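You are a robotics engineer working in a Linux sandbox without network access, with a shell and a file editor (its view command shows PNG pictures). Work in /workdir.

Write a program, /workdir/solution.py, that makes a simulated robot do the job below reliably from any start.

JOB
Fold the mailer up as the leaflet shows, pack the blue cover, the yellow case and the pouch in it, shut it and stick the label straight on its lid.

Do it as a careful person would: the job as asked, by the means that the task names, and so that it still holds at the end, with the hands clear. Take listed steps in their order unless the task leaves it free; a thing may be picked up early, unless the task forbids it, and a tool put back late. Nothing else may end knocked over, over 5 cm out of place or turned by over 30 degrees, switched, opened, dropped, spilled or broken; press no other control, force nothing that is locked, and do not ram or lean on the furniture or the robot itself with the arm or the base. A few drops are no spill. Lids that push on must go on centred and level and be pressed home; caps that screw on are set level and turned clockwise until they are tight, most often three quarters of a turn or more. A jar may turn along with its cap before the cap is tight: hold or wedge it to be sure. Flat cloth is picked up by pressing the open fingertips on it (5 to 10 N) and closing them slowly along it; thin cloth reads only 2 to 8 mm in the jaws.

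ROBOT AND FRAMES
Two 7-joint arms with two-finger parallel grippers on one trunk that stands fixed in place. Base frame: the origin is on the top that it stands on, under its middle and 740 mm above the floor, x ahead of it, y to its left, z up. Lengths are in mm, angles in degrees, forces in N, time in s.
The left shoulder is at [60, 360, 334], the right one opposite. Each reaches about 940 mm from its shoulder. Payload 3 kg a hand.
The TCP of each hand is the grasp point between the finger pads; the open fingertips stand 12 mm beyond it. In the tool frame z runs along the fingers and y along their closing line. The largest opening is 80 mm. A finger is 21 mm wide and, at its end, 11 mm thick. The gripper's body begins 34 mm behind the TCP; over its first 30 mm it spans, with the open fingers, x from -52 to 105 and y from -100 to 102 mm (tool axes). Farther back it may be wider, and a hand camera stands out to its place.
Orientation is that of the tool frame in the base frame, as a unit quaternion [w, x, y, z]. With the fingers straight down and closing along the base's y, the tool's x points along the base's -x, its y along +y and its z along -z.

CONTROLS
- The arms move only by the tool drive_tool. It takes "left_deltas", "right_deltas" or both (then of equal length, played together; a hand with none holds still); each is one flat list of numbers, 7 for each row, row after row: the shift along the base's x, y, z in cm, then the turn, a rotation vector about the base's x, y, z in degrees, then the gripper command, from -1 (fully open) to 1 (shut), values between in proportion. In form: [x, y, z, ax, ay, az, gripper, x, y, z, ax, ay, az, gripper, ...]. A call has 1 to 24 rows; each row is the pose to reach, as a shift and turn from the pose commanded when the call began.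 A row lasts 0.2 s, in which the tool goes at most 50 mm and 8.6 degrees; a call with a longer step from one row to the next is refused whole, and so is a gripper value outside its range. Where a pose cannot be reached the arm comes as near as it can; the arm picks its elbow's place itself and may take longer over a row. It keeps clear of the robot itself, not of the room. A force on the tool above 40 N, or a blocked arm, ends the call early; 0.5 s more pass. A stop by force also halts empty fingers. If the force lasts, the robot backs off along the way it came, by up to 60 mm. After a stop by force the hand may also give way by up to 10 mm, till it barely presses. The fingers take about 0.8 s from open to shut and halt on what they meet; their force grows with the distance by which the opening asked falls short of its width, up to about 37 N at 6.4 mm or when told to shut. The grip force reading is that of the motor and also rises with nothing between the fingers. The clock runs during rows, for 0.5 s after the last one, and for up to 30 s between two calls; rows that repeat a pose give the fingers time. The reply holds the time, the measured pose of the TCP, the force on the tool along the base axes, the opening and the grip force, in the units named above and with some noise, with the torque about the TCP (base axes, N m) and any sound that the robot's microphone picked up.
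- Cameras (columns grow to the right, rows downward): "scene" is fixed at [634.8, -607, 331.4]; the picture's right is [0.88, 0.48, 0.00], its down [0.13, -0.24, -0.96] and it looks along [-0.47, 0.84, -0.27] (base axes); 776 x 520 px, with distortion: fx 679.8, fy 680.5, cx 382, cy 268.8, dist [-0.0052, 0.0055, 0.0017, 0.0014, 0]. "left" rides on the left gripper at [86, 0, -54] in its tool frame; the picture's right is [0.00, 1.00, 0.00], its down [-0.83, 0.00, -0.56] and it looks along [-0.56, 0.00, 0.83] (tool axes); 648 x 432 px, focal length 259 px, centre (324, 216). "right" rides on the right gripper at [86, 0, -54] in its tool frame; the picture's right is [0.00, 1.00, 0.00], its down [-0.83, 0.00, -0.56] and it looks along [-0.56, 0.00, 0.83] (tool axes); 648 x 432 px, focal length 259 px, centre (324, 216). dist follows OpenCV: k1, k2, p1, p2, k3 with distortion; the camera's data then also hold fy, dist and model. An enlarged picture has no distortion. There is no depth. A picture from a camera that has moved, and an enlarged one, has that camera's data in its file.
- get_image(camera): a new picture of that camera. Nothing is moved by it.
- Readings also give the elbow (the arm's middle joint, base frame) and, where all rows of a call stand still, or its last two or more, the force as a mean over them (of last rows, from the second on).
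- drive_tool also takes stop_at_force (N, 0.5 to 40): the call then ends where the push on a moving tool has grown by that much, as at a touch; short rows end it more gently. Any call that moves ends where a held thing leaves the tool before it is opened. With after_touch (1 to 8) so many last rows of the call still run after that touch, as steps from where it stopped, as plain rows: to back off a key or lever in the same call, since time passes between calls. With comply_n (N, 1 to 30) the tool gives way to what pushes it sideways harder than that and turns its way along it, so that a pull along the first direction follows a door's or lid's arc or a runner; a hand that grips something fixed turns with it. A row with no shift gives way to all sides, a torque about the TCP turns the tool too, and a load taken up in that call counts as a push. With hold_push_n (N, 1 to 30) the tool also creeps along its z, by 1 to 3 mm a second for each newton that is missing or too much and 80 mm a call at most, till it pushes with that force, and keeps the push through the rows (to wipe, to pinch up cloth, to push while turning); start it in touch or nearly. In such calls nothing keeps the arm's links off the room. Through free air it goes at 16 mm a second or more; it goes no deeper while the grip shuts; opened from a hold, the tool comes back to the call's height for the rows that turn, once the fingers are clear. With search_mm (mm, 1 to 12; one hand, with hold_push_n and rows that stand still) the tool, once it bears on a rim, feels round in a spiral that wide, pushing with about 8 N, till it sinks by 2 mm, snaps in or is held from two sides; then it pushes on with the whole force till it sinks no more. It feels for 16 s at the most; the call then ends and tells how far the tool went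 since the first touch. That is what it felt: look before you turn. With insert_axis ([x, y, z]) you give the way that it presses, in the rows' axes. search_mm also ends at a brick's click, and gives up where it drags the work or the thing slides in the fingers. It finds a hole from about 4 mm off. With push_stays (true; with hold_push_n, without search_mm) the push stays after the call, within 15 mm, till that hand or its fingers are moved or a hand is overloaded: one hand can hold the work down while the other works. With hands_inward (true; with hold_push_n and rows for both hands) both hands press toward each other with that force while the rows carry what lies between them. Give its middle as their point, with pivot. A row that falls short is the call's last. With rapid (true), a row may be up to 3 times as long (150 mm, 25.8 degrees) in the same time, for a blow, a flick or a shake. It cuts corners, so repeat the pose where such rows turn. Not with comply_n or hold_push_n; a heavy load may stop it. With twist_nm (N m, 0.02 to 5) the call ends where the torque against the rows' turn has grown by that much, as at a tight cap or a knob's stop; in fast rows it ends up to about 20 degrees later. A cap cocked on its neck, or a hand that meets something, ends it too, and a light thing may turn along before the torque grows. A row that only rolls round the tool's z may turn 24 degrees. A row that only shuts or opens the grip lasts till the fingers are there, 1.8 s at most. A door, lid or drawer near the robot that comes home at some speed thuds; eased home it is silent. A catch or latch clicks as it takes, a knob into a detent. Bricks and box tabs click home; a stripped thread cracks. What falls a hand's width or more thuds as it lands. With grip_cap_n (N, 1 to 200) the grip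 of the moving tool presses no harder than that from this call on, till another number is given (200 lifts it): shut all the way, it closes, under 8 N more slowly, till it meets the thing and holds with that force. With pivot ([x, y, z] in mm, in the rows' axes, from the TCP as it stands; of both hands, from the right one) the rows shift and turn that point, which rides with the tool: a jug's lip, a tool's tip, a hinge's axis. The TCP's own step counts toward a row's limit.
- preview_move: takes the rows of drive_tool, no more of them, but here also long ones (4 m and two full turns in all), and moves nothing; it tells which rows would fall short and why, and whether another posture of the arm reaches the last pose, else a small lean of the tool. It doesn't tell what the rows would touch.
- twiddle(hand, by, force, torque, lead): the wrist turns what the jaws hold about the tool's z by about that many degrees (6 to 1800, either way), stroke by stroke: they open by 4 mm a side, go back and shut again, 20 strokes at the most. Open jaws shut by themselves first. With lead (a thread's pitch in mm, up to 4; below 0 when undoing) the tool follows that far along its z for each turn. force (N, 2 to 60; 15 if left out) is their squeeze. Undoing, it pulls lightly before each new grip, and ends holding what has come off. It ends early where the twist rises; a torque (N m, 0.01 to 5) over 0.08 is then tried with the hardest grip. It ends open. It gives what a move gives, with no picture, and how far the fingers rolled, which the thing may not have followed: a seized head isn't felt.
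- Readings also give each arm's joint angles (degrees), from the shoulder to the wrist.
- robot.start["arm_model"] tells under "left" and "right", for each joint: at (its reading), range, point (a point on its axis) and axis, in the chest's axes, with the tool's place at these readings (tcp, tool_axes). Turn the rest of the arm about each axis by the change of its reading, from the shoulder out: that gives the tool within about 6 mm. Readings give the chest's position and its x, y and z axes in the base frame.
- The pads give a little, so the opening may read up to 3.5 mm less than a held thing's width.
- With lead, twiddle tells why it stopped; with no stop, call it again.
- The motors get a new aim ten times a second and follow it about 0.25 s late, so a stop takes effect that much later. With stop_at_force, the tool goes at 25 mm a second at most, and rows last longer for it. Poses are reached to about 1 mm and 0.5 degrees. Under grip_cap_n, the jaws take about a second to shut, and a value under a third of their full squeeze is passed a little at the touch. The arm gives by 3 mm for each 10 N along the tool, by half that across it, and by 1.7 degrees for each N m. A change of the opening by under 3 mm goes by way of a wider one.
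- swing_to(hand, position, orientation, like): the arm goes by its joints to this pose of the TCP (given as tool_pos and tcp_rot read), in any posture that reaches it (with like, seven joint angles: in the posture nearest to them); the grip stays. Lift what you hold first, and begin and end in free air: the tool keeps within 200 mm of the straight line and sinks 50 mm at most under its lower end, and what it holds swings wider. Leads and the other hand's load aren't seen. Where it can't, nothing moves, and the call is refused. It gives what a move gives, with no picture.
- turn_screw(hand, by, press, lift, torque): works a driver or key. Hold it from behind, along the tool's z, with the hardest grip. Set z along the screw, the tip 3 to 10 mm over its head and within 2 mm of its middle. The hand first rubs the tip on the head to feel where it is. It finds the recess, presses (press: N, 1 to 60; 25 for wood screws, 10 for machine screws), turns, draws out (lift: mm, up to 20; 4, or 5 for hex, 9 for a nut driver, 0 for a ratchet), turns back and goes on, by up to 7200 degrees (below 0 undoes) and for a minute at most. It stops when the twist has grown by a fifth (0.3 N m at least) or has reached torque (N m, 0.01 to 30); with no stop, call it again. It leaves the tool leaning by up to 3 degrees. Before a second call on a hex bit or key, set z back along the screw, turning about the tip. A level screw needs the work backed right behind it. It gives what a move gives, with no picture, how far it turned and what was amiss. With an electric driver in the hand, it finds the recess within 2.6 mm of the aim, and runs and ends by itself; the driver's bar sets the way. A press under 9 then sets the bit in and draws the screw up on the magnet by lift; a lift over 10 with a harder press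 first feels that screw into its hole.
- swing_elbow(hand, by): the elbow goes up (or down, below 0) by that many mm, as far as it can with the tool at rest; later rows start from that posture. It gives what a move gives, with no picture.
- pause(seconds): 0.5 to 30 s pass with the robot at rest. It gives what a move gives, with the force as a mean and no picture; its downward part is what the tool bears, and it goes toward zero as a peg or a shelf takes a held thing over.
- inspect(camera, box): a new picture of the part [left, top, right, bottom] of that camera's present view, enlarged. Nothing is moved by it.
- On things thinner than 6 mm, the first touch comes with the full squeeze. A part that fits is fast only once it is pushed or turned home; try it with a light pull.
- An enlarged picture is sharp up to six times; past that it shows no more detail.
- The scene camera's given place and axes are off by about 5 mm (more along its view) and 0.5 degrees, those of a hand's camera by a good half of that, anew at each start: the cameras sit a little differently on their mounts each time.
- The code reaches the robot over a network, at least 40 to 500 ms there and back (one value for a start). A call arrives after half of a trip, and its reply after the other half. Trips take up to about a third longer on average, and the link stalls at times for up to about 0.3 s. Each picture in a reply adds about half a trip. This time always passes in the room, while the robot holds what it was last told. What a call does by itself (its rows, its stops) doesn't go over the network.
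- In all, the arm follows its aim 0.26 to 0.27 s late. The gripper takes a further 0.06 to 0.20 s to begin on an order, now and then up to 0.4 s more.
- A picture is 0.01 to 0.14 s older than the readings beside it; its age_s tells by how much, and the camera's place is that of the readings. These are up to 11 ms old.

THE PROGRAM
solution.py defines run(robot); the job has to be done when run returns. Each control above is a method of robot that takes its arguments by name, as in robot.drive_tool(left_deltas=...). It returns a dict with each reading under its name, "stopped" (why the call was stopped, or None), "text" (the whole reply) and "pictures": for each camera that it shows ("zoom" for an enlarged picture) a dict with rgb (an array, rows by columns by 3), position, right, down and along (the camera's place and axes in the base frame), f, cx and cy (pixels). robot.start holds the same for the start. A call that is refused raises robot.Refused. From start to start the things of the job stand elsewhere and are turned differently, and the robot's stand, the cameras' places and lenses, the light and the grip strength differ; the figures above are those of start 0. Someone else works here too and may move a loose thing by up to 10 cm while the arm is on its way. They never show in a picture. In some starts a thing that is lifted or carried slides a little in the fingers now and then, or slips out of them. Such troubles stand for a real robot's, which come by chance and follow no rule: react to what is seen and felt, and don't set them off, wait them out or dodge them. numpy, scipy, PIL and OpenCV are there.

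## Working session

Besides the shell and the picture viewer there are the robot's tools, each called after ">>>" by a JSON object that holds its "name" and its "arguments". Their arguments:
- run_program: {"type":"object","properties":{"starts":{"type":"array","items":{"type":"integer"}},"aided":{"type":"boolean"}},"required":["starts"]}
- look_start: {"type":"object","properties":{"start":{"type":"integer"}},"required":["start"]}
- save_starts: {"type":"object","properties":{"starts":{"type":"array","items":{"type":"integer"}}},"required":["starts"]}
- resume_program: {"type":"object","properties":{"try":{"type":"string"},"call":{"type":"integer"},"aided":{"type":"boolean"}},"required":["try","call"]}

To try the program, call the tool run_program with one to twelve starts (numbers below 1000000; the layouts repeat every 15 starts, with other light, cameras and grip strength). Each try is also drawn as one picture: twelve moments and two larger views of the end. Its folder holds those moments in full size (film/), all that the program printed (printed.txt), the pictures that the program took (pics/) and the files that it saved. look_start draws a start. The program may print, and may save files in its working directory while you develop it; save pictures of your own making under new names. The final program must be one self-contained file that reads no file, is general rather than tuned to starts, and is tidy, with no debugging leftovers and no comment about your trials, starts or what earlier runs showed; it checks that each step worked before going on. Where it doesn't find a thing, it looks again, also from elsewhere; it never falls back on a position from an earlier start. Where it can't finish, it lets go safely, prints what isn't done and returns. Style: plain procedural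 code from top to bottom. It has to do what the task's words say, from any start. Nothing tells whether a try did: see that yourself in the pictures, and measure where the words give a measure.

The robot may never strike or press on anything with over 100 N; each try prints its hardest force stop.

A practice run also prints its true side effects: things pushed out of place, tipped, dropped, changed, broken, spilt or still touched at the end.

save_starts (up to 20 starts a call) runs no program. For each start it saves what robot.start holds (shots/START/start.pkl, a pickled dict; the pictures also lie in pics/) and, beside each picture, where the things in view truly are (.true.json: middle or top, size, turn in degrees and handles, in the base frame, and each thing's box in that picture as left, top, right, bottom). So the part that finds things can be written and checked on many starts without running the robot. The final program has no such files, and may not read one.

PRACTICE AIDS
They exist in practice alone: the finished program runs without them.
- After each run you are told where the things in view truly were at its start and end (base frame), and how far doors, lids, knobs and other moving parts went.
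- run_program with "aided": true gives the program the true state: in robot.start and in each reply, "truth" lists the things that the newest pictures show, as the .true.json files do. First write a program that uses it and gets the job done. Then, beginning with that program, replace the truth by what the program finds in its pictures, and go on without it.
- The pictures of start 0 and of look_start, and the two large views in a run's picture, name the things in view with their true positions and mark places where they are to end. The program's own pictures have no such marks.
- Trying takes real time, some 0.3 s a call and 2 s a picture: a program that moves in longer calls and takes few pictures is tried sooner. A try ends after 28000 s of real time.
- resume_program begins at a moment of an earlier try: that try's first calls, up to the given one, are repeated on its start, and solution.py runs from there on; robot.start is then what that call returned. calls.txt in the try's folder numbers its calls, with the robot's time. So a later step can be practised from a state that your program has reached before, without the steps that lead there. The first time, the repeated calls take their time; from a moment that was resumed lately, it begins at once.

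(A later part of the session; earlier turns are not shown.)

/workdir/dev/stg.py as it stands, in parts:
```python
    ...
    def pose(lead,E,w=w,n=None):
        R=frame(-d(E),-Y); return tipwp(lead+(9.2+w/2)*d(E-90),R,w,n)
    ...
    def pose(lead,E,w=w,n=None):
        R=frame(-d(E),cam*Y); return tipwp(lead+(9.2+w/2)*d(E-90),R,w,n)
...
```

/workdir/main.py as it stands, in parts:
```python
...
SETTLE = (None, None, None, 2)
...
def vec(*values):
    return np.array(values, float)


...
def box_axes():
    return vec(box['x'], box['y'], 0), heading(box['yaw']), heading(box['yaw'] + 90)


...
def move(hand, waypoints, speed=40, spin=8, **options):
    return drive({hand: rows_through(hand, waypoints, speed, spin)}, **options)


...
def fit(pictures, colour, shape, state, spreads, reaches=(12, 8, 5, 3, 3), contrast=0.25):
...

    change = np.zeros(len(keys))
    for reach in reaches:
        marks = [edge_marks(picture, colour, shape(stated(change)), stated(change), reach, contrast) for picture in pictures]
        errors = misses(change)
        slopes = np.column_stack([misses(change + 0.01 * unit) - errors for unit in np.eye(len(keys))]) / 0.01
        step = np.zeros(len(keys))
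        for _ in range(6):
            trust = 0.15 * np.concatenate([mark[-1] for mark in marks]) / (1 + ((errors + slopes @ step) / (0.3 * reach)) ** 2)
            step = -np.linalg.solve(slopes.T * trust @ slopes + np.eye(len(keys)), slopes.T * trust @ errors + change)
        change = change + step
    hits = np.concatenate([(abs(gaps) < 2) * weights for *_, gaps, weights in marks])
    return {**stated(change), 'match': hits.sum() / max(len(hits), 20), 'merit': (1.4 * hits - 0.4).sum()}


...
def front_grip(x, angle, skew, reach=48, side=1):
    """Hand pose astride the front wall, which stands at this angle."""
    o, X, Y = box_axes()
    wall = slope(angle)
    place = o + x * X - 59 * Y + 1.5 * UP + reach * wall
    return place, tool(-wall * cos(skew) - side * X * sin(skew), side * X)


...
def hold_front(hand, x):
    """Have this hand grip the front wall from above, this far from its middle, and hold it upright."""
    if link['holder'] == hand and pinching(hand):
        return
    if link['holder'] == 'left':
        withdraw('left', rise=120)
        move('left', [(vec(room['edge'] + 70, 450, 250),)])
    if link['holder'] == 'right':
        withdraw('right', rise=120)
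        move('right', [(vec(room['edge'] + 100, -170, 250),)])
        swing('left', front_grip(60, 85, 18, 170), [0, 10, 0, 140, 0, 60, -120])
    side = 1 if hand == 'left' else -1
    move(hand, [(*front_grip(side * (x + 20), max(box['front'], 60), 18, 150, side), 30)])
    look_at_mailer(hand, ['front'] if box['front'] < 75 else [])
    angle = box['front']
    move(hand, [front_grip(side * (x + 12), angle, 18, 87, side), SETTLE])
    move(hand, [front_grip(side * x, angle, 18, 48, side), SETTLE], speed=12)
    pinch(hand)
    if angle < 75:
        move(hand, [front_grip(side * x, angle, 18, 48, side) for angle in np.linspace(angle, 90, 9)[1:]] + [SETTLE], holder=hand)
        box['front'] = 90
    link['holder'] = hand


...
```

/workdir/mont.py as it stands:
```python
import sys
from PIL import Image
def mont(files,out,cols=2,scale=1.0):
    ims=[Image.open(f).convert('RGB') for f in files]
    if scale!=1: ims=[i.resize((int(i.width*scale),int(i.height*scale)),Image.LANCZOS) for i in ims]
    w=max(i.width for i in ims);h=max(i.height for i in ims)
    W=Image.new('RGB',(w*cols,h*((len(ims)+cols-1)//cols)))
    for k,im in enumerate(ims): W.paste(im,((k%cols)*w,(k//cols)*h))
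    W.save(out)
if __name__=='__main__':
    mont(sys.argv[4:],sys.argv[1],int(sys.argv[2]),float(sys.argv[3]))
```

```bash
cd /workdir; python3 - <<'E'
s=open('main.py').read()
def rep(a,b):
    global s
    assert s.count(a)==1,a
    s=s.replace(a,b)
rep('''    o, X, Y = box_axes()
    middle = vec(pose['x'], pose['y'], max(pose['z'], 8) + 10)''','''    X = box_axes()[1]
    middle = vec(pose['x'], pose['y'], max(pose['z'], 8) + 10)''')
rep('''            trust = 0.15 * np.concatenate([mark[-1] for mark in marks]) / (1 + ((errors + slopes @ step) / (0.3 * reach)) ** 2)
''','''            outlying = ((errors + slopes @ step) / (0.3 * reach)) ** 2
            trust = 0.15 * np.concatenate([mark[-1] for mark in marks]) / (1 + outlying)
''')
rep('''        move(hand, [front_grip(side * x, angle, 18, 48, side) for angle in np.linspace(angle, 90, 9)[1:]] + [SETTLE], holder=hand)
''','''        arc = [front_grip(side * x, raised, 18, 48, side) for raised in np.linspace(angle, 90, 9)[1:]]
        move(hand, arc + [SETTLE], holder=hand)
''')
open('main.py','w').write(s)
E
diff dev/main_v5.py main.py; python3 dev/lab.py 069_start100; cp main.py solution.py; cp main.py dev/main_v6.py
```

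```text
28c28
< LABEL_PLACE = (22, 7)
---
> LABEL_PLACE = (22, 1)
452c452,453
<             trust = 0.15 * np.concatenate([mark[-1] for mark in marks]) / (1 + ((errors + slopes @ step) / (0.3 * reach)) ** 2)
---
>             outlying = ((errors + slopes @ step) / (0.3 * reach)) ** 2
>             trust = 0.15 * np.concatenate([mark[-1] for mark in marks]) / (1 + outlying)
663c664,665
<         move(hand, [front_grip(side * x, angle, 18, 48, side) for angle in np.linspace(angle, 90, 9)[1:]] + [SETTLE], holder=hand)
---
>         arc = [front_grip(side * x, raised, 18, 48, side) for raised in np.linspace(angle, 90, 9)[1:]]
>         move(hand, arc + [SETTLE], holder=hand)
1006c1008
<     o, X, Y = box_axes()
---
>     X = box_axes()[1]
100 | 350 304.6 111.5 -5.3 | 367 304.9 112.2 -5.6 | 376 302.8 106.2 -5.5 lab 22.1 8.1 | 404 303.1 105.4 -5.7 | 409 226.4 111.9 -5.2 lab 22.1 9.0
```

>>> {"name": "run_program", "arguments": {"starts": [112,113,114,115,116,117,118,119,120,121,122,123]}}

```text
start 112: the program ran to its end; ended at 838 s after 367 calls; force stops 2, the hardest at 40 N; side effects: none; picture: runs/070_start112/film.png
truly, at the start (base frame, mm): mailer middle [210.0, 211.0, 2.0], turned 92.0 degrees; blue cover middle [175.0, -166.0, 14.0], turned 78.0 degrees; mailer inside top [206.0, 211.0, 3.0], turned 92.0 degrees; yellow case middle [250.0, -182.0, 14.0], turned 78.0 degrees; pouch middle [322.0, -197.0, 14.0], turned 78.0 degrees; label middle [248.0, 551.0, 75.0], turned 97.0 degrees; mailer right front ear middle [295.0, 345.0, 2.0], turned to -0.0 degrees (shut 90.0, open 0.0); label feeder middle [210.0, 546.0, 38.0], turned 97.0 degrees; mailer right inner wall middle [204.0, 420.0, 2.0], turned to 0.0 degrees (shut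 90.0, open 0.0); mailer right wall top middle [205.0, 386.0, 2.0], turned to 0.0 degrees (shut 90.0, open 0.0); mailer right outer wall middle [206.0, 351.0, 2.0], turned to -0.0 degrees (shut 90.0, open 0.0); mailer front wall middle [301.0, 214.0, 2.0], turned to 0.0 degrees (shut 90.0, open 0.0); mailer right back ear middle [117.0, 340.0, 2.0], turned to 0.0 degrees (shut 90.0, open 0.0)
truly, at the end (base frame, mm): mailer middle [280.0, 110.0, 2.0], turned -3.0 degrees; label middle [302.0, 110.0, 64.0], turned -3.0 degrees; label feeder middle [210.0, 546.0, 38.0], turned 97.0 degrees
truly, parts that move: mailer right front ear turns from 90 (shut) to 0 (open) degrees: -0 at the start, -0 to 146.4 on the way, 89.9 at the end; mailer right inner wall turns from 90 (shut) to 0 (open) degrees: 0 at the start, 0 to 110.4 on the way, 95.9 at the end; mailer right wall top turns from 90 (shut) to 0 (open) degrees: 0 at the start, 0 to 88.8 on the way, 83.4 at the end; mailer right outer wall turns from 90 (shut) to 0 (open) degrees: -0 at the start, -0.4 to 90.4 on the way, 89.6 at the end; mailer front wall turns from 90 (shut) to 0 (open) degrees: 0 at the start, -0.6 to 89.7 on the way, 83.5 at the end; mailer right back ear turns from 90 (shut) to 0 (open) degrees: 0 at the start, -9.1 to 134.9 on the way, 89.5 at the end; mailer back wall turns from 90 (shut) to 0 (open) degrees: -0 at the start, -0.1 to 139.3 on the way, 88.4 at the end; mailer left front ear turns from 90 (shut) to 0 (open) degrees: -0 at the start, -0 to 149 on the way, 89.6 at the end
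The mailer is folded, packed, shut and labelled.

start 113: the program ran to its end; ended at 783 s after 350 calls; force stops 0; side effects: none; picture: runs/070_start113/film.png
truly, at the start (base frame, mm): mailer middle [242.0, 245.0, 2.0], turned 103.0 degrees; blue cover middle [115.0, -142.0, 14.0], turned 95.0 degrees; mailer inside top [238.0, 244.0, 3.0], turned 103.0 degrees; yellow case middle [192.0, -134.0, 14.0], turned 95.0 degrees; pouch middle [264.0, -128.0, 14.0], turned 95.0 degrees; label middle [148.0, 624.0, 75.0], turned 63.0 degrees; mailer right front ear middle [300.0, 392.0, 2.0], turned to -0.0 degrees (shut 90.0, open 0.0); mailer right wall top middle [204.0, 415.0, 2.0], turned to 0.0 degrees (shut 90.0, open 0.0); mailer right inner wall middle [196.0, 449.0, 2.0], turned to 0.0 degrees (shut 90.0, open 0.0); mailer right outer wall middle [211.0, 381.0, 2.0], turned to -0.0 degrees (shut 90.0, open 0.0); mailer front wall middle [330.0, 265.0, 2.0], turned to -0.0 degrees (shut 90.0, open 0.0); mailer right back ear middle [126.0, 353.0, 2.0], turned to 0.0 degrees (shut 90.0, open 0.0); label feeder middle [114.0, 641.0, 38.0], turned 63.0 degrees; mailer left front ear middle [358.0, 136.0, 2.0], turned to -0.0 degrees (shut 90.0, open 0.0); mailer back wall middle [154.0, 225.0, 2.0], turned to -0.0 degrees (shut 90.0, open 0.0); mailer left inner wall middle [288.0, 41.0, 2.0], turned to 0.0 degrees (shut 90.0, open 0.0)
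truly, at the end (base frame, mm): mailer middle [227.0, 110.0, 2.0], turned -5.0 degrees; label middle [247.0, 110.0, 64.0], turned -4.0 degrees
truly, parts that move: mailer right front ear turns from 90 (shut) to 0 (open) degrees: -0 at the start, -0 to 147 on the way, 89.9 at the end; mailer right wall top turns from 90 (shut) to 0 (open) degrees: 0 at the start, 0 to 88.2 on the way, 86 at the end; mailer right inner wall turns from 90 (shut) to 0 (open) degrees: 0 at the start, 0 to 108.9 on the way, 93.3 at the end; mailer right outer wall turns from 90 (shut) to 0 (open) degrees: -0 at the start, -0.2 to 90.4 on the way, 89.6 at the end; mailer front wall turns from 90 (shut) to 0 (open) degrees: -0 at the start, -0.4 to 90 on the way, 83.7 at the end; mailer right back ear turns from 90 (shut) to 0 (open) degrees: 0 at the start, -10.3 to 130.6 on the way, 89.5 at the end; mailer left front ear turns from 90 (shut) to 0 (open) degrees: -0 at the start, -0 to 147.9 on the way, 89.5 at the end; mailer back wall turns from 90 (shut) to 0 (open) degrees: -0 at the start, -0.1 to 139.8 on the way, 91.2 at the end
The mailer is folded, packed, shut and labelled.

start 114: the program ran to its end; ended at 776 s after 350 calls; force stops 0; side effects: none; picture: runs/070_start114/film.png
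truly, at the start (base frame, mm): mailer middle [244.0, 242.0, 2.0], turned 92.0 degrees; blue cover middle [112.0, -153.0, 14.0], turned 89.0 degrees; mailer inside top [240.0, 242.0, 3.0], turned 92.0 degrees; yellow case middle [189.0, -154.0, 14.0], turned 89.0 degrees; pouch middle [262.0, -155.0, 14.0], turned 89.0 degrees; label middle [241.0, 575.0, 75.0], turned 90.0 degrees; mailer left front ear middle [338.0, 115.0, 2.0], turned to -0.0 degrees (shut 90.0, open 0.0); mailer right front ear middle [327.0, 377.0, 2.0], turned to -0.0 degrees (shut 90.0, open 0.0); label feeder middle [203.0, 575.0, 38.0], turned 90.0 degrees; mailer right inner wall middle [235.0, 451.0, 2.0], turned to 0.0 degrees (shut 90.0, open 0.0); mailer right wall top middle [236.0, 417.0, 2.0], turned to 0.0 degrees (shut 90.0, open 0.0); mailer right outer wall middle [238.0, 382.0, 2.0], turned to -0.0 degrees (shut 90.0, open 0.0); mailer left inner wall middle [252.0, 34.0, 2.0], turned to 0.0 degrees (shut 90.0, open 0.0); mailer left wall top middle [251.0, 68.0, 2.0], turned to 0.0 degrees (shut 90.0, open 0.0); mailer left outer wall middle [249.0, 103.0, 2.0], turned to -0.0 degrees (shut 90.0, open 0.0); mailer front wall middle [334.0, 246.0, 2.0], turned to -0.0 degrees (shut 90.0, open 0.0)
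truly, at the end (base frame, mm): mailer middle [230.0, 108.0, 2.0], turned -5.0 degrees; label middle [249.0, 108.0, 64.0], turned -5.0 degrees; label feeder middle [203.0, 575.0, 38.0], turned 90.0 degrees
truly, parts that move: mailer left front ear turns from 90 (shut) to 0 (open) degrees: -0 at the start, -0 to 147.4 on the way, 89.5 at the end; mailer right front ear turns from 90 (shut) to 0 (open) degrees: -0 at the start, -0 to 148.8 on the way, 89.6 at the end; mailer right inner wall turns from 90 (shut) to 0 (open) degrees: 0 at the start, 0 to 109.9 on the way, 91.1 at the end; mailer right wall top turns from 90 (shut) to 0 (open) degrees: 0 at the start, 0 to 88.9 on the way, 88.3 at the end; mailer right outer wall turns from 90 (shut) to 0 (open) degrees: -0 at the start, -0 to 90.5 on the way, 89.5 at the end; mailer left inner wall turns from 90 (shut) to 0 (open) degrees: 0 at the start, 0 to 120.9 on the way, 97.4 at the end; mailer left wall top turns from 90 (shut) to 0 (open) degrees: 0 at the start, 0 to 83 on the way, 81.8 at the end; mailer left outer wall turns from 90 (shut) to 0 (open) degrees: -0 at the start, -0.2 to 90.4 on the way, 89.6 at the end
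The mailer is folded, packed, shut and labelled.

start 115: the program ran to its end; ended at 807 s after 358 calls; force stops 0; side effects: none; picture: runs/070_start115/film.png
truly, at the start (base frame, mm): mailer middle [229.0, 233.0, 2.0], turned 96.0 degrees; blue cover middle [265.0, -143.0, 14.0], turned -88.0 degrees; mailer inside top [225.0, 233.0, 3.0], turned 96.0 degrees; yellow case middle [188.0, -146.0, 14.0], turned -88.0 degrees; pouch middle [115.0, -149.0, 14.0], turned -88.0 degrees; mailer right front ear middle [304.0, 373.0, 2.0], turned to -0.0 degrees (shut 90.0, open 0.0); mailer left front ear middle [332.0, 112.0, 2.0], turned to -0.0 degrees (shut 90.0, open 0.0); mailer right inner wall middle [208.0, 441.0, 2.0], turned to 0.0 degrees (shut 90.0, open 0.0); mailer right wall top middle [211.0, 407.0, 2.0], turned to 0.0 degrees (shut 90.0, open 0.0); mailer right outer wall middle [215.0, 372.0, 2.0], turned to -0.0 degrees (shut 90.0, open 0.0); mailer front wall middle [319.0, 242.0, 2.0], turned to 0.0 degrees (shut 90.0, open 0.0); mailer left wall top middle [247.0, 59.0, 2.0], turned to 0.0 degrees (shut 90.0, open 0.0); mailer left inner wall middle [251.0, 25.0, 2.0], turned to 0.0 degrees (shut 90.0, open 0.0); mailer left outer wall middle [244.0, 94.0, 2.0], turned to -0.0 degrees (shut 90.0, open 0.0); mailer right back ear middle [127.0, 354.0, 2.0], turned to 0.0 degrees (shut 90.0, open 0.0); mailer back wall middle [139.0, 224.0, 2.0], turned to -0.0 degrees (shut 90.0, open 0.0)
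truly, at the end (base frame, mm): mailer middle [229.0, 117.0, 2.0], turned -4.0 degrees; label middle [254.0, 117.0, 64.0], turned -6.0 degrees
truly, parts that move: mailer right front ear turns from 90 (shut) to 0 (open) degrees: -0 at the start, -0 to 146.4 on the way, 89.9 at the end; mailer left front ear turns from 90 (shut) to 0 (open) degrees: -0 at the start, -0 to 148 on the way, 89.7 at the end; mailer right inner wall turns from 90 (shut) to 0 (open) degrees: 0 at the start, 0 to 109.1 on the way, 96.9 at the end; mailer right wall top turns from 90 (shut) to 0 (open) degrees: 0 at the start, 0 to 89.3 on the way, 82.4 at the end; mailer right outer wall turns from 90 (shut) to 0 (open) degrees: -0 at the start, -0 to 90.4 on the way, 89.6 at the end; mailer front wall turns from 90 (shut) to 0 (open) degrees: 0 at the start, -0.1 to 90.5 on the way, 83.5 at the end; mailer left wall top turns from 90 (shut) to 0 (open) degrees: 0 at the start, 0 to 81.9 on the way, 81.1 at the end; mailer left inner wall turns from 90 (shut) to 0 (open) degrees: 0 at the start, 0 to 121.1 on the way, 98.1 at the end
The mailer is folded, packed, shut and labelled.

start 116: the program ran to its end; ended at 786 s after 350 calls; force stops 1, the hardest at 40 N; side effects: none; picture: runs/070_start116/film.png
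truly, at the start (base frame, mm): mailer middle [254.0, 264.0, 2.0], turned 91.0 degrees; blue cover middle [135.0, -120.0, 14.0], turned 88.0 degrees; mailer inside top [250.0, 263.0, 3.0], turned 91.0 degrees; yellow case middle [212.0, -122.0, 14.0], turned 88.0 degrees; pouch middle [285.0, -124.0, 14.0], turned 88.0 degrees; label middle [233.0, 601.0, 75.0], turned 101.0 degrees; mailer right front ear middle [341.0, 397.0, 2.0], turned to -0.0 degrees (shut 90.0, open 0.0); mailer right inner wall middle [250.0, 473.0, 2.0], turned to 0.0 degrees (shut 90.0, open 0.0); mailer left front ear middle [346.0, 134.0, 2.0], turned to -0.0 degrees (shut 90.0, open 0.0); mailer right wall top middle [251.0, 438.0, 2.0], turned to 0.0 degrees (shut 90.0, open 0.0); mailer right outer wall middle [251.0, 403.0, 2.0], turned to -0.0 degrees (shut 90.0, open 0.0); label feeder middle [196.0, 594.0, 38.0], turned 101.0 degrees; mailer front wall middle [345.0, 265.0, 2.0], turned to -0.0 degrees (shut 90.0, open 0.0); mailer left inner wall middle [259.0, 54.0, 2.0], turned to 0.0 degrees (shut 90.0, open 0.0); mailer left wall top middle [258.0, 89.0, 2.0], turned to 0.0 degrees (shut 90.0, open 0.0); mailer left outer wall middle [257.0, 124.0, 2.0], turned to -0.0 degrees (shut 90.0, open 0.0)
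truly, at the end (base frame, mm): mailer middle [231.0, 112.0, 2.0], turned -7.0 degrees; label middle [252.0, 112.0, 64.0], turned -7.0 degrees; label feeder middle [196.0, 594.0, 38.0], turned 101.0 degrees
truly, parts that move: mailer right front ear turns from 90 (shut) to 0 (open) degrees: -0 at the start, -0 to 147.2 on the way, 89.8 at the end; mailer right inner wall turns from 90 (shut) to 0 (open) degrees: 0 at the start, 0 to 109.8 on the way, 95.8 at the end; mailer left front ear turns from 90 (shut) to 0 (open) degrees: -0 at the start, -0 to 148.4 on the way, 89.6 at the end; mailer right wall top turns from 90 (shut) to 0 (open) degrees: 0 at the start, 0 to 88.3 on the way, 83.5 at the end; mailer right outer wall turns from 90 (shut) to 0 (open) degrees: -0 at the start, -0.1 to 90.4 on the way, 89.6 at the end; mailer front wall turns from 90 (shut) to 0 (open) degrees: -0 at the start, -0.2 to 89.9 on the way, 83.6 at the end; mailer left inner wall turns from 90 (shut) to 0 (open) degrees: 0 at the start, 0 to 118.5 on the way, 97.6 at the end; mailer left wall top turns from 90 (shut) to 0 (open) degrees: 0 at the start, 0 to 82.4 on the way, 81.7 at the end
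The mailer is folded, packed, shut and labelled.

start 117: the program ran to its end; ended at 899 s after 380 calls; force stops 0; side effects: none; picture: runs/070_start117/film.png
truly, at the start (base frame, mm): mailer middle [209.0, 259.0, 2.0], turned 81.0 degrees; blue cover middle [170.0, -76.0, 14.0], turned -1.0 degrees; mailer inside top [205.0, 259.0, 3.0], turned 81.0 degrees; yellow case middle [168.0, -153.0, 14.0], turned -1.0 degrees; pouch middle [167.0, -226.0, 14.0], turned -1.0 degrees; label middle [222.0, 616.0, 75.0], turned 68.0 degrees; mailer right inner wall middle [243.0, 465.0, 2.0], turned to 0.0 degrees (shut 90.0, open 0.0); label feeder middle [187.0, 631.0, 38.0], turned 68.0 degrees; mailer right wall top middle [237.0, 431.0, 2.0], turned to 0.0 degrees (shut 90.0, open 0.0); mailer right front ear middle [318.0, 374.0, 2.0], turned to -0.0 degrees (shut 90.0, open 0.0); mailer right outer wall middle [232.0, 397.0, 2.0], turned to -0.0 degrees (shut 90.0, open 0.0); mailer left front ear middle [276.0, 115.0, 2.0], turned to -0.0 degrees (shut 90.0, open 0.0); mailer right back ear middle [142.0, 402.0, 2.0], turned to 0.0 degrees (shut 90.0, open 0.0); mailer front wall middle [298.0, 244.0, 2.0], turned to 0.0 degrees (shut 90.0, open 0.0)
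truly, at the end (base frame, mm): mailer middle [228.0, 116.0, 2.0], turned -5.0 degrees; label middle [252.0, 115.0, 64.0], turned -5.0 degrees; label feeder middle [187.0, 631.0, 38.0], turned 68.0 degrees
truly, parts that move: mailer right inner wall turns from 90 (shut) to 0 (open) degrees: 0 at the start, 0 to 109.9 on the way, 95.6 at the end; mailer right wall top turns from 90 (shut) to 0 (open) degrees: 0 at the start, 0 to 88.8 on the way, 83.7 at the end; mailer right front ear turns from 90 (shut) to 0 (open) degrees: -0 at the start, -0 to 146.9 on the way, 89.9 at the end; mailer right outer wall turns from 90 (shut) to 0 (open) degrees: -0 at the start, -0.1 to 90.4 on the way, 89.6 at the end; mailer left front ear turns from 90 (shut) to 0 (open) degrees: -0 at the start, -0 to 148.4 on the way, 89.6 at the end; mailer right back ear turns from 90 (shut) to 0 (open) degrees: 0 at the start, -11.2 to 134.6 on the way, 89.5 at the end; mailer front wall turns from 90 (shut) to 0 (open) degrees: 0 at the start, -0.1 to 90.2 on the way, 83.6 at the end; mailer back wall turns from 90 (shut) to 0 (open) degrees: -0 at the start, -0.1 to 140.2 on the way, 88.2 at the end
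Could not pack the pouch: the pouch is not between the fingers.
The mailer is folded, packed, shut and labelled.

start 118: the program ran to its end; ended at 871 s after 351 calls; force stops 0; side effects: none; picture: runs/070_start118/film.png
truly, at the start (base frame, mm): mailer middle [256.0, 202.0, 2.0], turned 99.0 degrees; blue cover middle [108.0, -155.0, 14.0], turned 82.0 degrees; mailer inside top [252.0, 202.0, 3.0], turned 99.0 degrees; yellow case middle [184.0, -166.0, 14.0], turned 82.0 degrees; label middle [243.0, 623.0, 75.0], turned 67.0 degrees; mailer right front ear middle [323.0, 346.0, 2.0], turned to -0.0 degrees (shut 90.0, open 0.0); mailer left front ear middle [366.0, 87.0, 2.0], turned to -0.0 degrees (shut 90.0, open 0.0); label feeder middle [208.0, 637.0, 38.0], turned 67.0 degrees; mailer right inner wall middle [222.0, 409.0, 2.0], turned to 0.0 degrees (shut 90.0, open 0.0); mailer right wall top middle [228.0, 375.0, 2.0], turned to 0.0 degrees (shut 90.0, open 0.0); mailer left inner wall middle [290.0, -4.0, 2.0], turned to 0.0 degrees (shut 90.0, open 0.0); mailer right outer wall middle [234.0, 341.0, 2.0], turned to -0.0 degrees (shut 90.0, open 0.0); mailer left wall top middle [285.0, 30.0, 2.0], turned to 0.0 degrees (shut 90.0, open 0.0); mailer left outer wall middle [279.0, 64.0, 2.0], turned to -0.0 degrees (shut 90.0, open 0.0); mailer front wall middle [345.0, 217.0, 2.0], turned to -0.0 degrees (shut 90.0, open 0.0); mailer right back ear middle [147.0, 317.0, 2.0], turned to 0.0 degrees (shut 90.0, open 0.0)
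truly, at the end (base frame, mm): mailer middle [229.0, 106.0, 2.0], turned -6.0 degrees; label middle [250.0, 106.0, 64.0], turned -6.0 degrees; label feeder middle [208.0, 637.0, 38.0], turned 67.0 degrees
truly, parts that move: mailer right front ear turns from 90 (shut) to 0 (open) degrees: -0 at the start, -0 to 149.2 on the way, 89.8 at the end; mailer left front ear turns from 90 (shut) to 0 (open) degrees: -0 at the start, -0 to 154.6 on the way, 89.5 at the end; mailer right inner wall turns from 90 (shut) to 0 (open) degrees: 0 at the start, 0 to 109.1 on the way, 93.3 at the end; mailer right wall top turns from 90 (shut) to 0 (open) degrees: 0 at the start, 0 to 88.4 on the way, 86.1 at the end; mailer left inner wall turns from 90 (shut) to 0 (open) degrees: 0 at the start, 0 to 120.2 on the way, 98.5 at the end; mailer right outer wall turns from 90 (shut) to 0 (open) degrees: -0 at the start, -0 to 90.4 on the way, 89.6 at the end; mailer left wall top turns from 90 (shut) to 0 (open) degrees: 0 at the start, 0 to 82.3 on the way, 80.8 at the end; mailer left outer wall turns from 90 (shut) to 0 (open) degrees: -0 at the start, -0.2 to 90.4 on the way, 89.6 at the end
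The mailer is folded, packed, shut and labelled.

start 119: the program ran to its end; ended at 903 s after 325 calls; force stops 0; side effects: none; picture: runs/070_start119/film.png
truly, at the start (base frame, mm): mailer middle [244.0, 265.0, 2.0], turned 83.0 degrees; blue cover middle [178.0, -57.0, 14.0], turned -1.0 degrees; mailer inside top [240.0, 265.0, 3.0], turned 83.0 degrees; yellow case middle [176.0, -134.0, 14.0], turned -1.0 degrees; pouch middle [175.0, -207.0, 14.0], turned -1.0 degrees; label middle [182.0, 613.0, 75.0], turned 68.0 degrees; mailer right front ear middle [348.0, 384.0, 2.0], turned to -0.0 degrees (shut 90.0, open 0.0); mailer right inner wall middle [269.0, 472.0, 2.0], turned to 0.0 degrees (shut 90.0, open 0.0); mailer right wall top middle [265.0, 438.0, 2.0], turned to 0.0 degrees (shut 90.0, open 0.0); mailer right outer wall middle [261.0, 404.0, 2.0], turned to -0.0 degrees (shut 90.0, open 0.0); mailer left front ear middle [317.0, 124.0, 2.0], turned to -0.0 degrees (shut 90.0, open 0.0); mailer front wall middle [334.0, 254.0, 2.0], turned to -0.0 degrees (shut 90.0, open 0.0); mailer right back ear middle [171.0, 406.0, 2.0], turned to 0.0 degrees (shut 90.0, open 0.0); label feeder middle [147.0, 627.0, 38.0], turned 68.0 degrees; mailer left inner wall middle [219.0, 57.0, 2.0], turned to 0.0 degrees (shut 90.0, open 0.0); mailer left wall top middle [223.0, 91.0, 2.0], turned to 0.0 degrees (shut 90.0, open 0.0)
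truly, at the end (base frame, mm): mailer middle [302.0, 61.0, 2.0], turned -4.0 degrees; blue cover middle [301.0, 58.0, 11.0], turned -4.0 degrees; mailer inside top [302.0, 65.0, 3.0], turned -4.0 degrees; yellow case middle [302.0, 58.0, 27.0], turned -4.0 degrees; pouch middle [301.0, 56.0, 43.0], turned -6.0 degrees; label middle [182.0, 613.0, 75.0], turned 68.0 degrees; label feeder middle [147.0, 627.0, 38.0], turned 68.0 degrees
truly, parts that move: mailer right front ear turns from 90 (shut) to 0 (open) degrees: -0 at the start, -0 to 144.3 on the way, 89.5 at the end; mailer right inner wall turns from 90 (shut) to 0 (open) degrees: 0 at the start, 0 to 109.1 on the way, 96.4 at the end; mailer right wall top turns from 90 (shut) to 0 (open) degrees: 0 at the start, 0 to 88 on the way, 82.9 at the end; mailer right outer wall turns from 90 (shut) to 0 (open) degrees: -0 at the start, -0 to 90.4 on the way, 89.6 at the end; mailer left front ear turns from 90 (shut) to 0 (open) degrees: -0 at the start, -0 to 146.8 on the way, 89.5 at the end; mailer front wall turns from 90 (shut) to 0 (open) degrees: -0 at the start, -0.2 to 90.2 on the way, 85 at the end; mailer right back ear turns from 90 (shut) to 0 (open) degrees: 0 at the start, -11.8 to 133 on the way, 89.5 at the end; mailer left inner wall turns from 90 (shut) to 0 (open) degrees: 0 at the start, 0 to 119 on the way, 85.6 at the end
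Could not shut the lid: the lid caught.
Could not shut the lid: the lid caught.
Could not shut the lid: the lid caught.
Could not shut the lid: the lid caught.
Not done: shut the lid; take the label; lay the label on the lid; press the label down; slide the parcel back from the edge; see that the label sits straight.

start 120: the program ran to its end; ended at 786 s after 356 calls; force stops 0; side effects: none; picture: runs/070_start120/film.png
truly, at the start (base frame, mm): mailer middle [231.0, 250.0, 2.0], turned 97.0 degrees; blue cover middle [275.0, -148.0, 14.0], turned -94.0 degrees; mailer inside top [227.0, 249.0, 3.0], turned 97.0 degrees; yellow case middle [198.0, -143.0, 14.0], turned -94.0 degrees; pouch middle [126.0, -138.0, 14.0], turned -94.0 degrees; label middle [174.0, 623.0, 75.0], turned 102.0 degrees; mailer right front ear middle [303.0, 391.0, 2.0], turned to -0.0 degrees (shut 90.0, open 0.0); mailer right outer wall middle [214.0, 389.0, 2.0], turned to -0.0 degrees (shut 90.0, open 0.0); mailer right wall top middle [209.0, 423.0, 2.0], turned to 0.0 degrees (shut 90.0, open 0.0); mailer right inner wall middle [205.0, 457.0, 2.0], turned to 0.0 degrees (shut 90.0, open 0.0); mailer front wall middle [321.0, 261.0, 2.0], turned to 0.0 degrees (shut 90.0, open 0.0); mailer right back ear middle [126.0, 369.0, 2.0], turned to 0.0 degrees (shut 90.0, open 0.0); mailer left front ear middle [336.0, 131.0, 2.0], turned to -0.0 degrees (shut 90.0, open 0.0); label feeder middle [137.0, 615.0, 38.0], turned 102.0 degrees; mailer back wall middle [141.0, 238.0, 2.0], turned to -0.0 degrees (shut 90.0, open 0.0)
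truly, at the end (base frame, mm): mailer middle [226.0, 119.0, 2.0], turned -4.0 degrees; label middle [249.0, 118.0, 64.0], turned -4.0 degrees; label feeder middle [137.0, 615.0, 38.0], turned 102.0 degrees
truly, parts that move: mailer right front ear turns from 90 (shut) to 0 (open) degrees: -0 at the start, -0 to 148.4 on the way, 89.9 at the end; mailer right outer wall turns from 90 (shut) to 0 (open) degrees: -0 at the start, -0 to 90.4 on the way, 89.6 at the end; mailer right wall top turns from 90 (shut) to 0 (open) degrees: 0 at the start, 0 to 89.4 on the way, 83.3 at the end; mailer right inner wall turns from 90 (shut) to 0 (open) degrees: 0 at the start, 0 to 109.7 on the way, 96 at the end; mailer front wall turns from 90 (shut) to 0 (open) degrees: 0 at the start, -0.4 to 90.3 on the way, 83.5 at the end; mailer right back ear turns from 90 (shut) to 0 (open) degrees: 0 at the start, -7.5 to 143.2 on the way, 89.5 at the end; mailer left front ear turns from 90 (shut) to 0 (open) degrees: -0 at the start, -0 to 149.2 on the way, 89.6 at the end; mailer back wall turns from 90 (shut) to 0 (open) degrees: -0 at the start, -0 to 138.5 on the way, 90.6 at the end
The mailer is folded, packed, shut and labelled.

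start 121: the program ran to its end; ended at 821 s after 353 calls; force stops 0; side effects: none; picture: runs/070_start121/film.png
truly, at the start (base frame, mm): mailer middle [220.0, 233.0, 2.0], turned 92.0 degrees; blue cover middle [115.0, -141.0, 14.0], turned 93.0 degrees; mailer inside top [216.0, 232.0, 3.0], turned 92.0 degrees; yellow case middle [192.0, -138.0, 14.0], turned 93.0 degrees; pouch middle [264.0, -134.0, 14.0], turned 93.0 degrees; label middle [236.0, 634.0, 75.0], turned 101.0 degrees; mailer right front ear middle [304.0, 367.0, 2.0], turned to -0.0 degrees (shut 90.0, open 0.0); mailer right inner wall middle [212.0, 442.0, 2.0], turned to 0.0 degrees (shut 90.0, open 0.0); mailer right wall top middle [213.0, 407.0, 2.0], turned to 0.0 degrees (shut 90.0, open 0.0); mailer right outer wall middle [215.0, 373.0, 2.0], turned to -0.0 degrees (shut 90.0, open 0.0); label feeder middle [198.0, 627.0, 38.0], turned 101.0 degrees; mailer front wall middle [311.0, 236.0, 2.0], turned to 0.0 degrees (shut 90.0, open 0.0); mailer left front ear middle [315.0, 105.0, 2.0], turned to -0.0 degrees (shut 90.0, open 0.0); mailer right back ear middle [126.0, 360.0, 2.0], turned to 0.0 degrees (shut 90.0, open 0.0); mailer left inner wall middle [229.0, 24.0, 2.0], turned to 0.0 degrees (shut 90.0, open 0.0); mailer left wall top middle [228.0, 58.0, 2.0], turned to 0.0 degrees (shut 90.0, open 0.0)
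truly, at the end (base frame, mm): mailer middle [227.0, 105.0, 2.0], turned -5.0 degrees; label middle [248.0, 108.0, 64.0], turned -5.0 degrees; label feeder middle [198.0, 627.0, 38.0], turned 101.0 degrees
truly, parts that move: mailer right front ear turns from 90 (shut) to 0 (open) degrees: -0 at the start, -0 to 144.9 on the way, 89.9 at the end; mailer right inner wall turns from 90 (shut) to 0 (open) degrees: 0 at the start, 0 to 108.3 on the way, 94.5 at the end; mailer right wall top turns from 90 (shut) to 0 (open) degrees: 0 at the start, 0 to 89.1 on the way, 84.8 at the end; mailer right outer wall turns from 90 (shut) to 0 (open) degrees: -0 at the start, -0 to 90.4 on the way, 89.6 at the end; mailer front wall turns from 90 (shut) to 0 (open) degrees: 0 at the start, -0.2 to 89.6 on the way, 83.6 at the end; mailer left front ear turns from 90 (shut) to 0 (open) degrees: -0 at the start, -0 to 148.3 on the way, 89.5 at the end; mailer right back ear turns from 90 (shut) to 0 (open) degrees: 0 at the start, -9.2 to 133.8 on the way, 89.5 at the end; mailer left inner wall turns from 90 (shut) to 0 (open) degrees: 0 at the start, 0 to 124 on the way, 98 at the end
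The mailer is folded, packed, shut and labelled.

start 122: the program ran to its end; ended at 846 s after 357 calls; force stops 1, the hardest at 40 N; side effects: none; picture: runs/070_start122/film.png
truly, at the start (base frame, mm): mailer middle [275.0, 225.0, 2.0], turned 102.0 degrees; blue cover middle [180.0, -182.0, 14.0], turned 89.0 degrees; mailer inside top [271.0, 224.0, 3.0], turned 102.0 degrees; yellow case middle [257.0, -183.0, 14.0], turned 89.0 degrees; pouch middle [330.0, -184.0, 14.0], turned 89.0 degrees; label middle [286.0, 633.0, 75.0], turned 123.0 degrees; mailer right front ear middle [334.0, 372.0, 2.0], turned to -0.0 degrees (shut 90.0, open 0.0); mailer front wall middle [363.0, 244.0, 2.0], turned to 0.0 degrees (shut 90.0, open 0.0); label feeder middle [254.0, 612.0, 38.0], turned 123.0 degrees; mailer right wall top middle [238.0, 396.0, 2.0], turned to 0.0 degrees (shut 90.0, open 0.0); mailer right inner wall middle [230.0, 429.0, 2.0], turned to 0.0 degrees (shut 90.0, open 0.0); mailer right outer wall middle [245.0, 362.0, 2.0], turned to -0.0 degrees (shut 90.0, open 0.0)
truly, at the end (base frame, mm): mailer middle [279.0, 117.0, 2.0], turned -6.0 degrees; label middle [300.0, 117.0, 64.0], turned -6.0 degrees; label feeder middle [254.0, 612.0, 38.0], turned 123.0 degrees
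truly, parts that move: mailer right front ear turns from 90 (shut) to 0 (open) degrees: -0 at the start, -0 to 142.3 on the way, 89.9 at the end; mailer front wall turns from 90 (shut) to 0 (open) degrees: 0 at the start, -0.4 to 90.6 on the way, 83.8 at the end; mailer right wall top turns from 90 (shut) to 0 (open) degrees: 0 at the start, 0 to 88.9 on the way, 86.8 at the end; mailer right inner wall turns from 90 (shut) to 0 (open) degrees: 0 at the start, 0 to 109.5 on the way, 92.6 at the end; mailer right outer wall turns from 90 (shut) to 0 (open) degrees: -0 at the start, -0.1 to 90.4 on the way, 89.6 at the end; mailer right back ear turns from 90 (shut) to 0 (open) degrees: 0 at the start, -11.2 to 126.6 on the way, 89.5 at the end; mailer back wall turns from 90 (shut) to 0 (open) degrees: -0 at the start, -0 to 140.3 on the way, 91.1 at the end; mailer left front ear turns from 90 (shut) to 0 (open) degrees: -0 at the start, -0 to 153.3 on the way, 89.5 at the end
The mailer is folded, packed, shut and labelled.

start 123: the program ran to its end; ended at 824 s after 350 calls; force stops 0; side effects: none; picture: runs/070_start123/film.png
truly, at the start (base frame, mm): mailer middle [197.0, 250.0, 2.0], turned 84.0 degrees; blue cover middle [135.0, -125.0, 14.0], turned 89.0 degrees; mailer inside top [193.0, 250.0, 3.0], turned 84.0 degrees; yellow case middle [212.0, -126.0, 14.0], turned 89.0 degrees; pouch middle [285.0, -126.0, 14.0], turned 89.0 degrees; mailer left front ear middle [273.0, 111.0, 2.0], turned to -0.0 degrees (shut 90.0, open 0.0); mailer right inner wall middle [218.0, 458.0, 2.0], turned to 0.0 degrees (shut 90.0, open 0.0); mailer right front ear middle [299.0, 372.0, 2.0], turned to -0.0 degrees (shut 90.0, open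 0.0); mailer right wall top middle [214.0, 424.0, 2.0], turned to 0.0 degrees (shut 90.0, open 0.0); mailer front wall middle [287.0, 241.0, 2.0], turned to 0.0 degrees (shut 90.0, open 0.0); mailer right outer wall middle [211.0, 389.0, 2.0], turned to -0.0 degrees (shut 90.0, open 0.0); mailer left outer wall middle [183.0, 111.0, 2.0], turned to -0.0 degrees (shut 90.0, open 0.0); mailer left wall top middle [180.0, 76.0, 2.0], turned to 0.0 degrees (shut 90.0, open 0.0); mailer left inner wall middle [177.0, 42.0, 2.0], turned to 0.0 degrees (shut 90.0, open 0.0); mailer right back ear middle [121.0, 389.0, 2.0], turned to 0.0 degrees (shut 90.0, open 0.0); order tray middle [207.0, -125.0, 6.0], turned 89.0 degrees
truly, at the end (base frame, mm): mailer middle [229.0, 121.0, 2.0], turned -6.0 degrees; label middle [249.0, 119.0, 64.0], turned -6.0 degrees
truly, parts that move: mailer left front ear turns from 90 (shut) to 0 (open) degrees: -0 at the start, -0 to 149.7 on the way, 89.6 at the end; mailer right inner wall turns from 90 (shut) to 0 (open) degrees: 0 at the start, 0 to 109 on the way, 95.2 at the end; mailer right front ear turns from 90 (shut) to 0 (open) degrees: -0 at the start, -0 to 144 on the way, 89.9 at the end; mailer right wall top turns from 90 (shut) to 0 (open) degrees: 0 at the start, 0 to 88.7 on the way, 84.1 at the end; mailer front wall turns from 90 (shut) to 0 (open) degrees: 0 at the start, -0.1 to 90 on the way, 83.6 at the end; mailer right outer wall turns from 90 (shut) to 0 (open) degrees: -0 at the start, -0 to 90.4 on the way, 89.6 at the end; mailer left outer wall turns from 90 (shut) to 0 (open) degrees: -0 at the start, -0.2 to 90.4 on the way, 89.6 at the end; mailer left wall top turns from 90 (shut) to 0 (open)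 degrees: 0 at the start, 0 to 81.9 on the way, 81.1 at the end
The mailer is folded, packed, shut and labelled.
```

```bash
cd /workdir; ls runs/070_start119/pics/*.png | xargs -n1 basename | tr '\n' ' '; cat runs/070_start119/calls.txt | awk '{printf "%s:%s%s ", $1,$2,substr($4,1,1)}' | fold -w 200
```

```text
000_left.png 000_right.png 000_scene.png 003_left.png 006_left.png 012_right.png 015_right.png 017_right.png 020_right.png 028_right.png 034_right.png 044_right.png 066_right.png 071_right.png 085_left.png 094_right.png 112_right.png 137_right.png 141_right.png 150_left.png 167_left.png 191_left.png 196_left.png 205_left.png 210_left.png 218_right.png 227_right.png 235_left.png 237_left.png 238_left.png 240_left.png 243_left.png 252_left.png 254_left.png 259_left.png 260_left.png 263_left.png 264_left.png 266_left.png 269_left.png 278_left.png 280_left.png 285_left.png 286_left.png 288_left.png 289_left.png 292_left.png 297_left.png 307_left.png 309_left.png 315_left.png 316_left.png 321_right.png 334_right.png 336_right.png 345_right.png 353_right.png 362_right.png 1:1.8d 2:3.8s 3:4.2g 4:7.9d 5:8.4g 6:10.9d 7:13.2s 8:15.2d 9:17.2s 10:17.7g 11:23.6d 12:24.0g 13:27.5d 14:27.9g 15:39.5d 16:40.0g 17:43.3d 18:45.2d 19:48.0d 20:49.4d 21:51.4d 22:51.9g 23:54.1d 24:55.7
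d 25:58.7s 26:60.7d 27:61.2g 28:63.8d 29:66.0d 30:73.0d 31:75.2d 32:78.3d 33:80.5d 34:81.0g 35:86.6s 36:88.2d 37:90.2d 38:92.5d 39:95.8s 40:98.2d 41:101.4d 42:106.2d 43:109.7d 44:113.0d 45:123.0p 46:1
27.0d 47:129.1d 48:130.7d 49:131.1g 50:133.8d 51:139.1s 52:141.1d 53:141.5g 54:144.2d 55:146.2d 56:148.6d 57:153.2d 58:160.7d 59:162.2d 60:164.8d 61:167.4d 62:169.6d 63:172.0d 64:172.5g 65:175.8d 66:1
78.0d 67:180.0d 68:183.0d 69:184.8d 70:186.2d 71:188.8s 72:189.2g 73:193.5d 74:195.7d 75:199.8d 76:202.0d 77:209.0p 78:212.8d 79:214.8d 80:217.0d 81:221.2d 82:223.4d 83:230.4p 84:234.0d 85:235.5d 86:2
35.9g 87:239.3d 88:243.1s 89:246.5s 90:249.1d 91:250.6d 92:252.2d 93:257.0d 94:258.8d 95:262.0d 96:264.2d 97:267.4d 98:270.0d 99:273.3d 100:278.3d 101:281.2d 102:285.0d 103:287.6d 104:291.4d 105:294.8
d 106:297.8d 107:298.2g 108:306.0d 109:307.6d 110:311.1d 111:311.5g 112:313.9d 113:316.1d 114:317.7d 115:322.8d 116:324.2d 117:325.6d 118:329.6s 119:330.1g 120:334.5d 121:337.5d 122:341.7d 123:343.9d 
124:350.9p 125:354.6d 126:356.7d 127:358.9d 128:363.1d 129:365.3d 130:372.2p 131:376.1d 132:377.5d 133:377.9g 134:381.5d 135:384.7s 136:387.1d 137:388.7d 138:390.3d 139:395.1d 140:396.9d 141:400.3d 14
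2:402.4d 143:405.3d 144:407.9d 145:411.3d 146:415.3d 147:417.9d 148:421.9d 149:424.7d 150:428.9d 151:431.7d 152:435.7d 153:439.1d 154:442.6d 155:443.0g 156:446.1d 157:447.5d 158:450.3s 159:450.8g 160:
454.2d 161:456.6d 162:460.8d 163:462.8d 164:469.8p 165:473.4d 166:475.1d 167:475.6g 168:481.1d 169:483.5d 170:487.9s 171:489.7d 172:490.2g 173:497.1d 174:499.3d 175:501.1d 176:507.3d 177:508.7d 178:51
1.8s 179:512.3g 180:515.9d 181:518.3d 182:522.5d 183:524.7d 184:531.7p 185:535.3d 186:536.9d 187:537.3g 188:542.2d 189:545.2s 190:553.6d 191:557.4d 192:560.2d 193:561.9d 194:562.3g 195:568.6d 196:569.
1g 197:574.7g 198:579.5d 199:580.0g 200:583.9p 201:587.4d 202:587.8g 203:592.1p 204:593.9d 205:596.2d 206:598.3d 207:599.7d 208:601.3d 209:602.9d 210:603.4g 211:606.3d 212:606.8g 213:610.6d 214:613.6d
 215:616.6d 216:618.2d 217:618.7g 218:624.8g 219:628.0d 220:628.4g 221:634.1g 222:638.9d 223:639.3g 224:642.5p 225:645.9d 226:646.3g 227:649.1p 228:650.9d 229:653.1d 230:655.3d 231:656.7d 232:658.1d 2
33:659.9d 234:660.4g 235:663.3d 236:663.8g 237:667.7d 238:670.7d 239:673.7d 240:675.3d 241:675.8g 242:681.7g 243:684.9d 244:685.3g 245:690.9g 246:695.2d 247:695.7g 248:698.2p 249:698.7p 250:699.2p 251
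:702.6d 252:703.0g 253:706.2p 254:706.6p 255:707.1p 256:708.9d 257:711.1d 258:713.3d 259:714.7d 260:716.3d 261:718.3d 262:718.7g 263:721.7d 264:722.1g 265:725.5d 266:728.6d 267:731.4d 268:733.0d 269:7
33.5g 270:739.1g 271:744.2d 272:748.4s 273:751.4d 274:754.2d 275:754.7g 276:758.9d 277:761.2d 278:763.2d 279:764.8d 280:770.5d 281:775.5p 282:780.1d 283:785.0p 284:789.0d 285:790.6d 286:793.4d 287:793
.9g 288:796.8d 289:797.2g 290:801.9s 291:804.3d 292:806.3d 293:808.9d 294:815.1d 295:818.1d 296:820.3d 297:820.8g 298:824.0s 299:826.4d 300:828.5d 301:831.1d 302:836.8d 303:839.8d 304:841.4d 305:841.8
g 306:849.2s 307:851.6d 308:853.6d 309:856.0d 310:861.4d 311:864.5d 312:866.0d 313:866.5g 314:869.6s 315:872.0d 316:874.0d 317:876.6d 318:881.8d 319:884.6d 320:887.2d 321:889.4d 322:892.8d 323:896.6s 
324:900.0d 325:902.5s 
```

View /workdir/runs/070_start119/film.png

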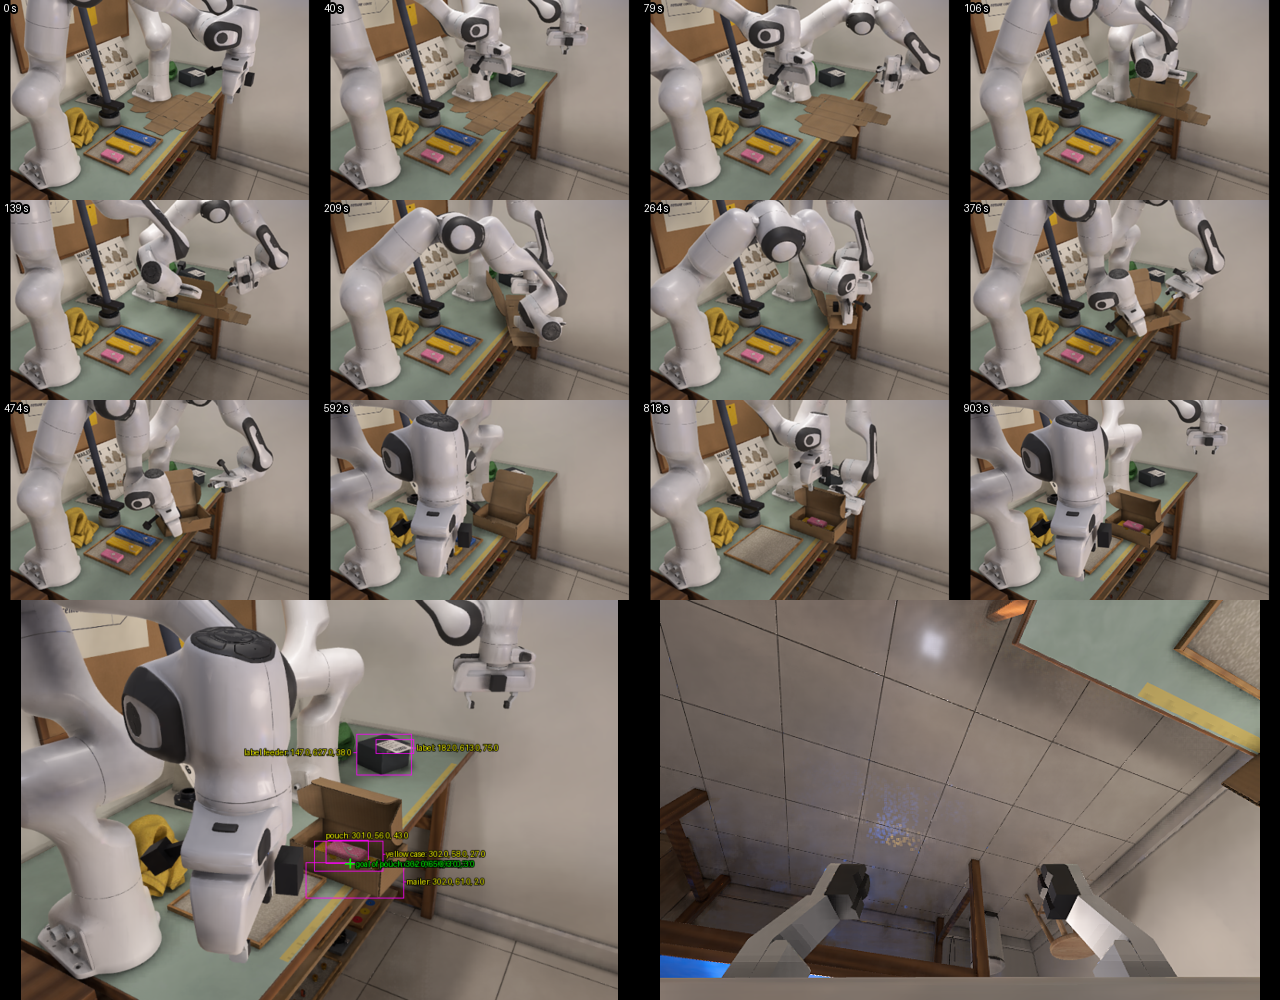

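```bash
cd /workdir; P=runs/070_start119/pics; python3 mont.py /tmp/a.png 3 0.75 $P/137_right.png $P/141_right.png $P/150_left.png $P/218_right.png $P/235_left.png $P/316_left.png $P/321_right.png $P/334_right.png $P/345_right.png
```

```text
(no output)
```

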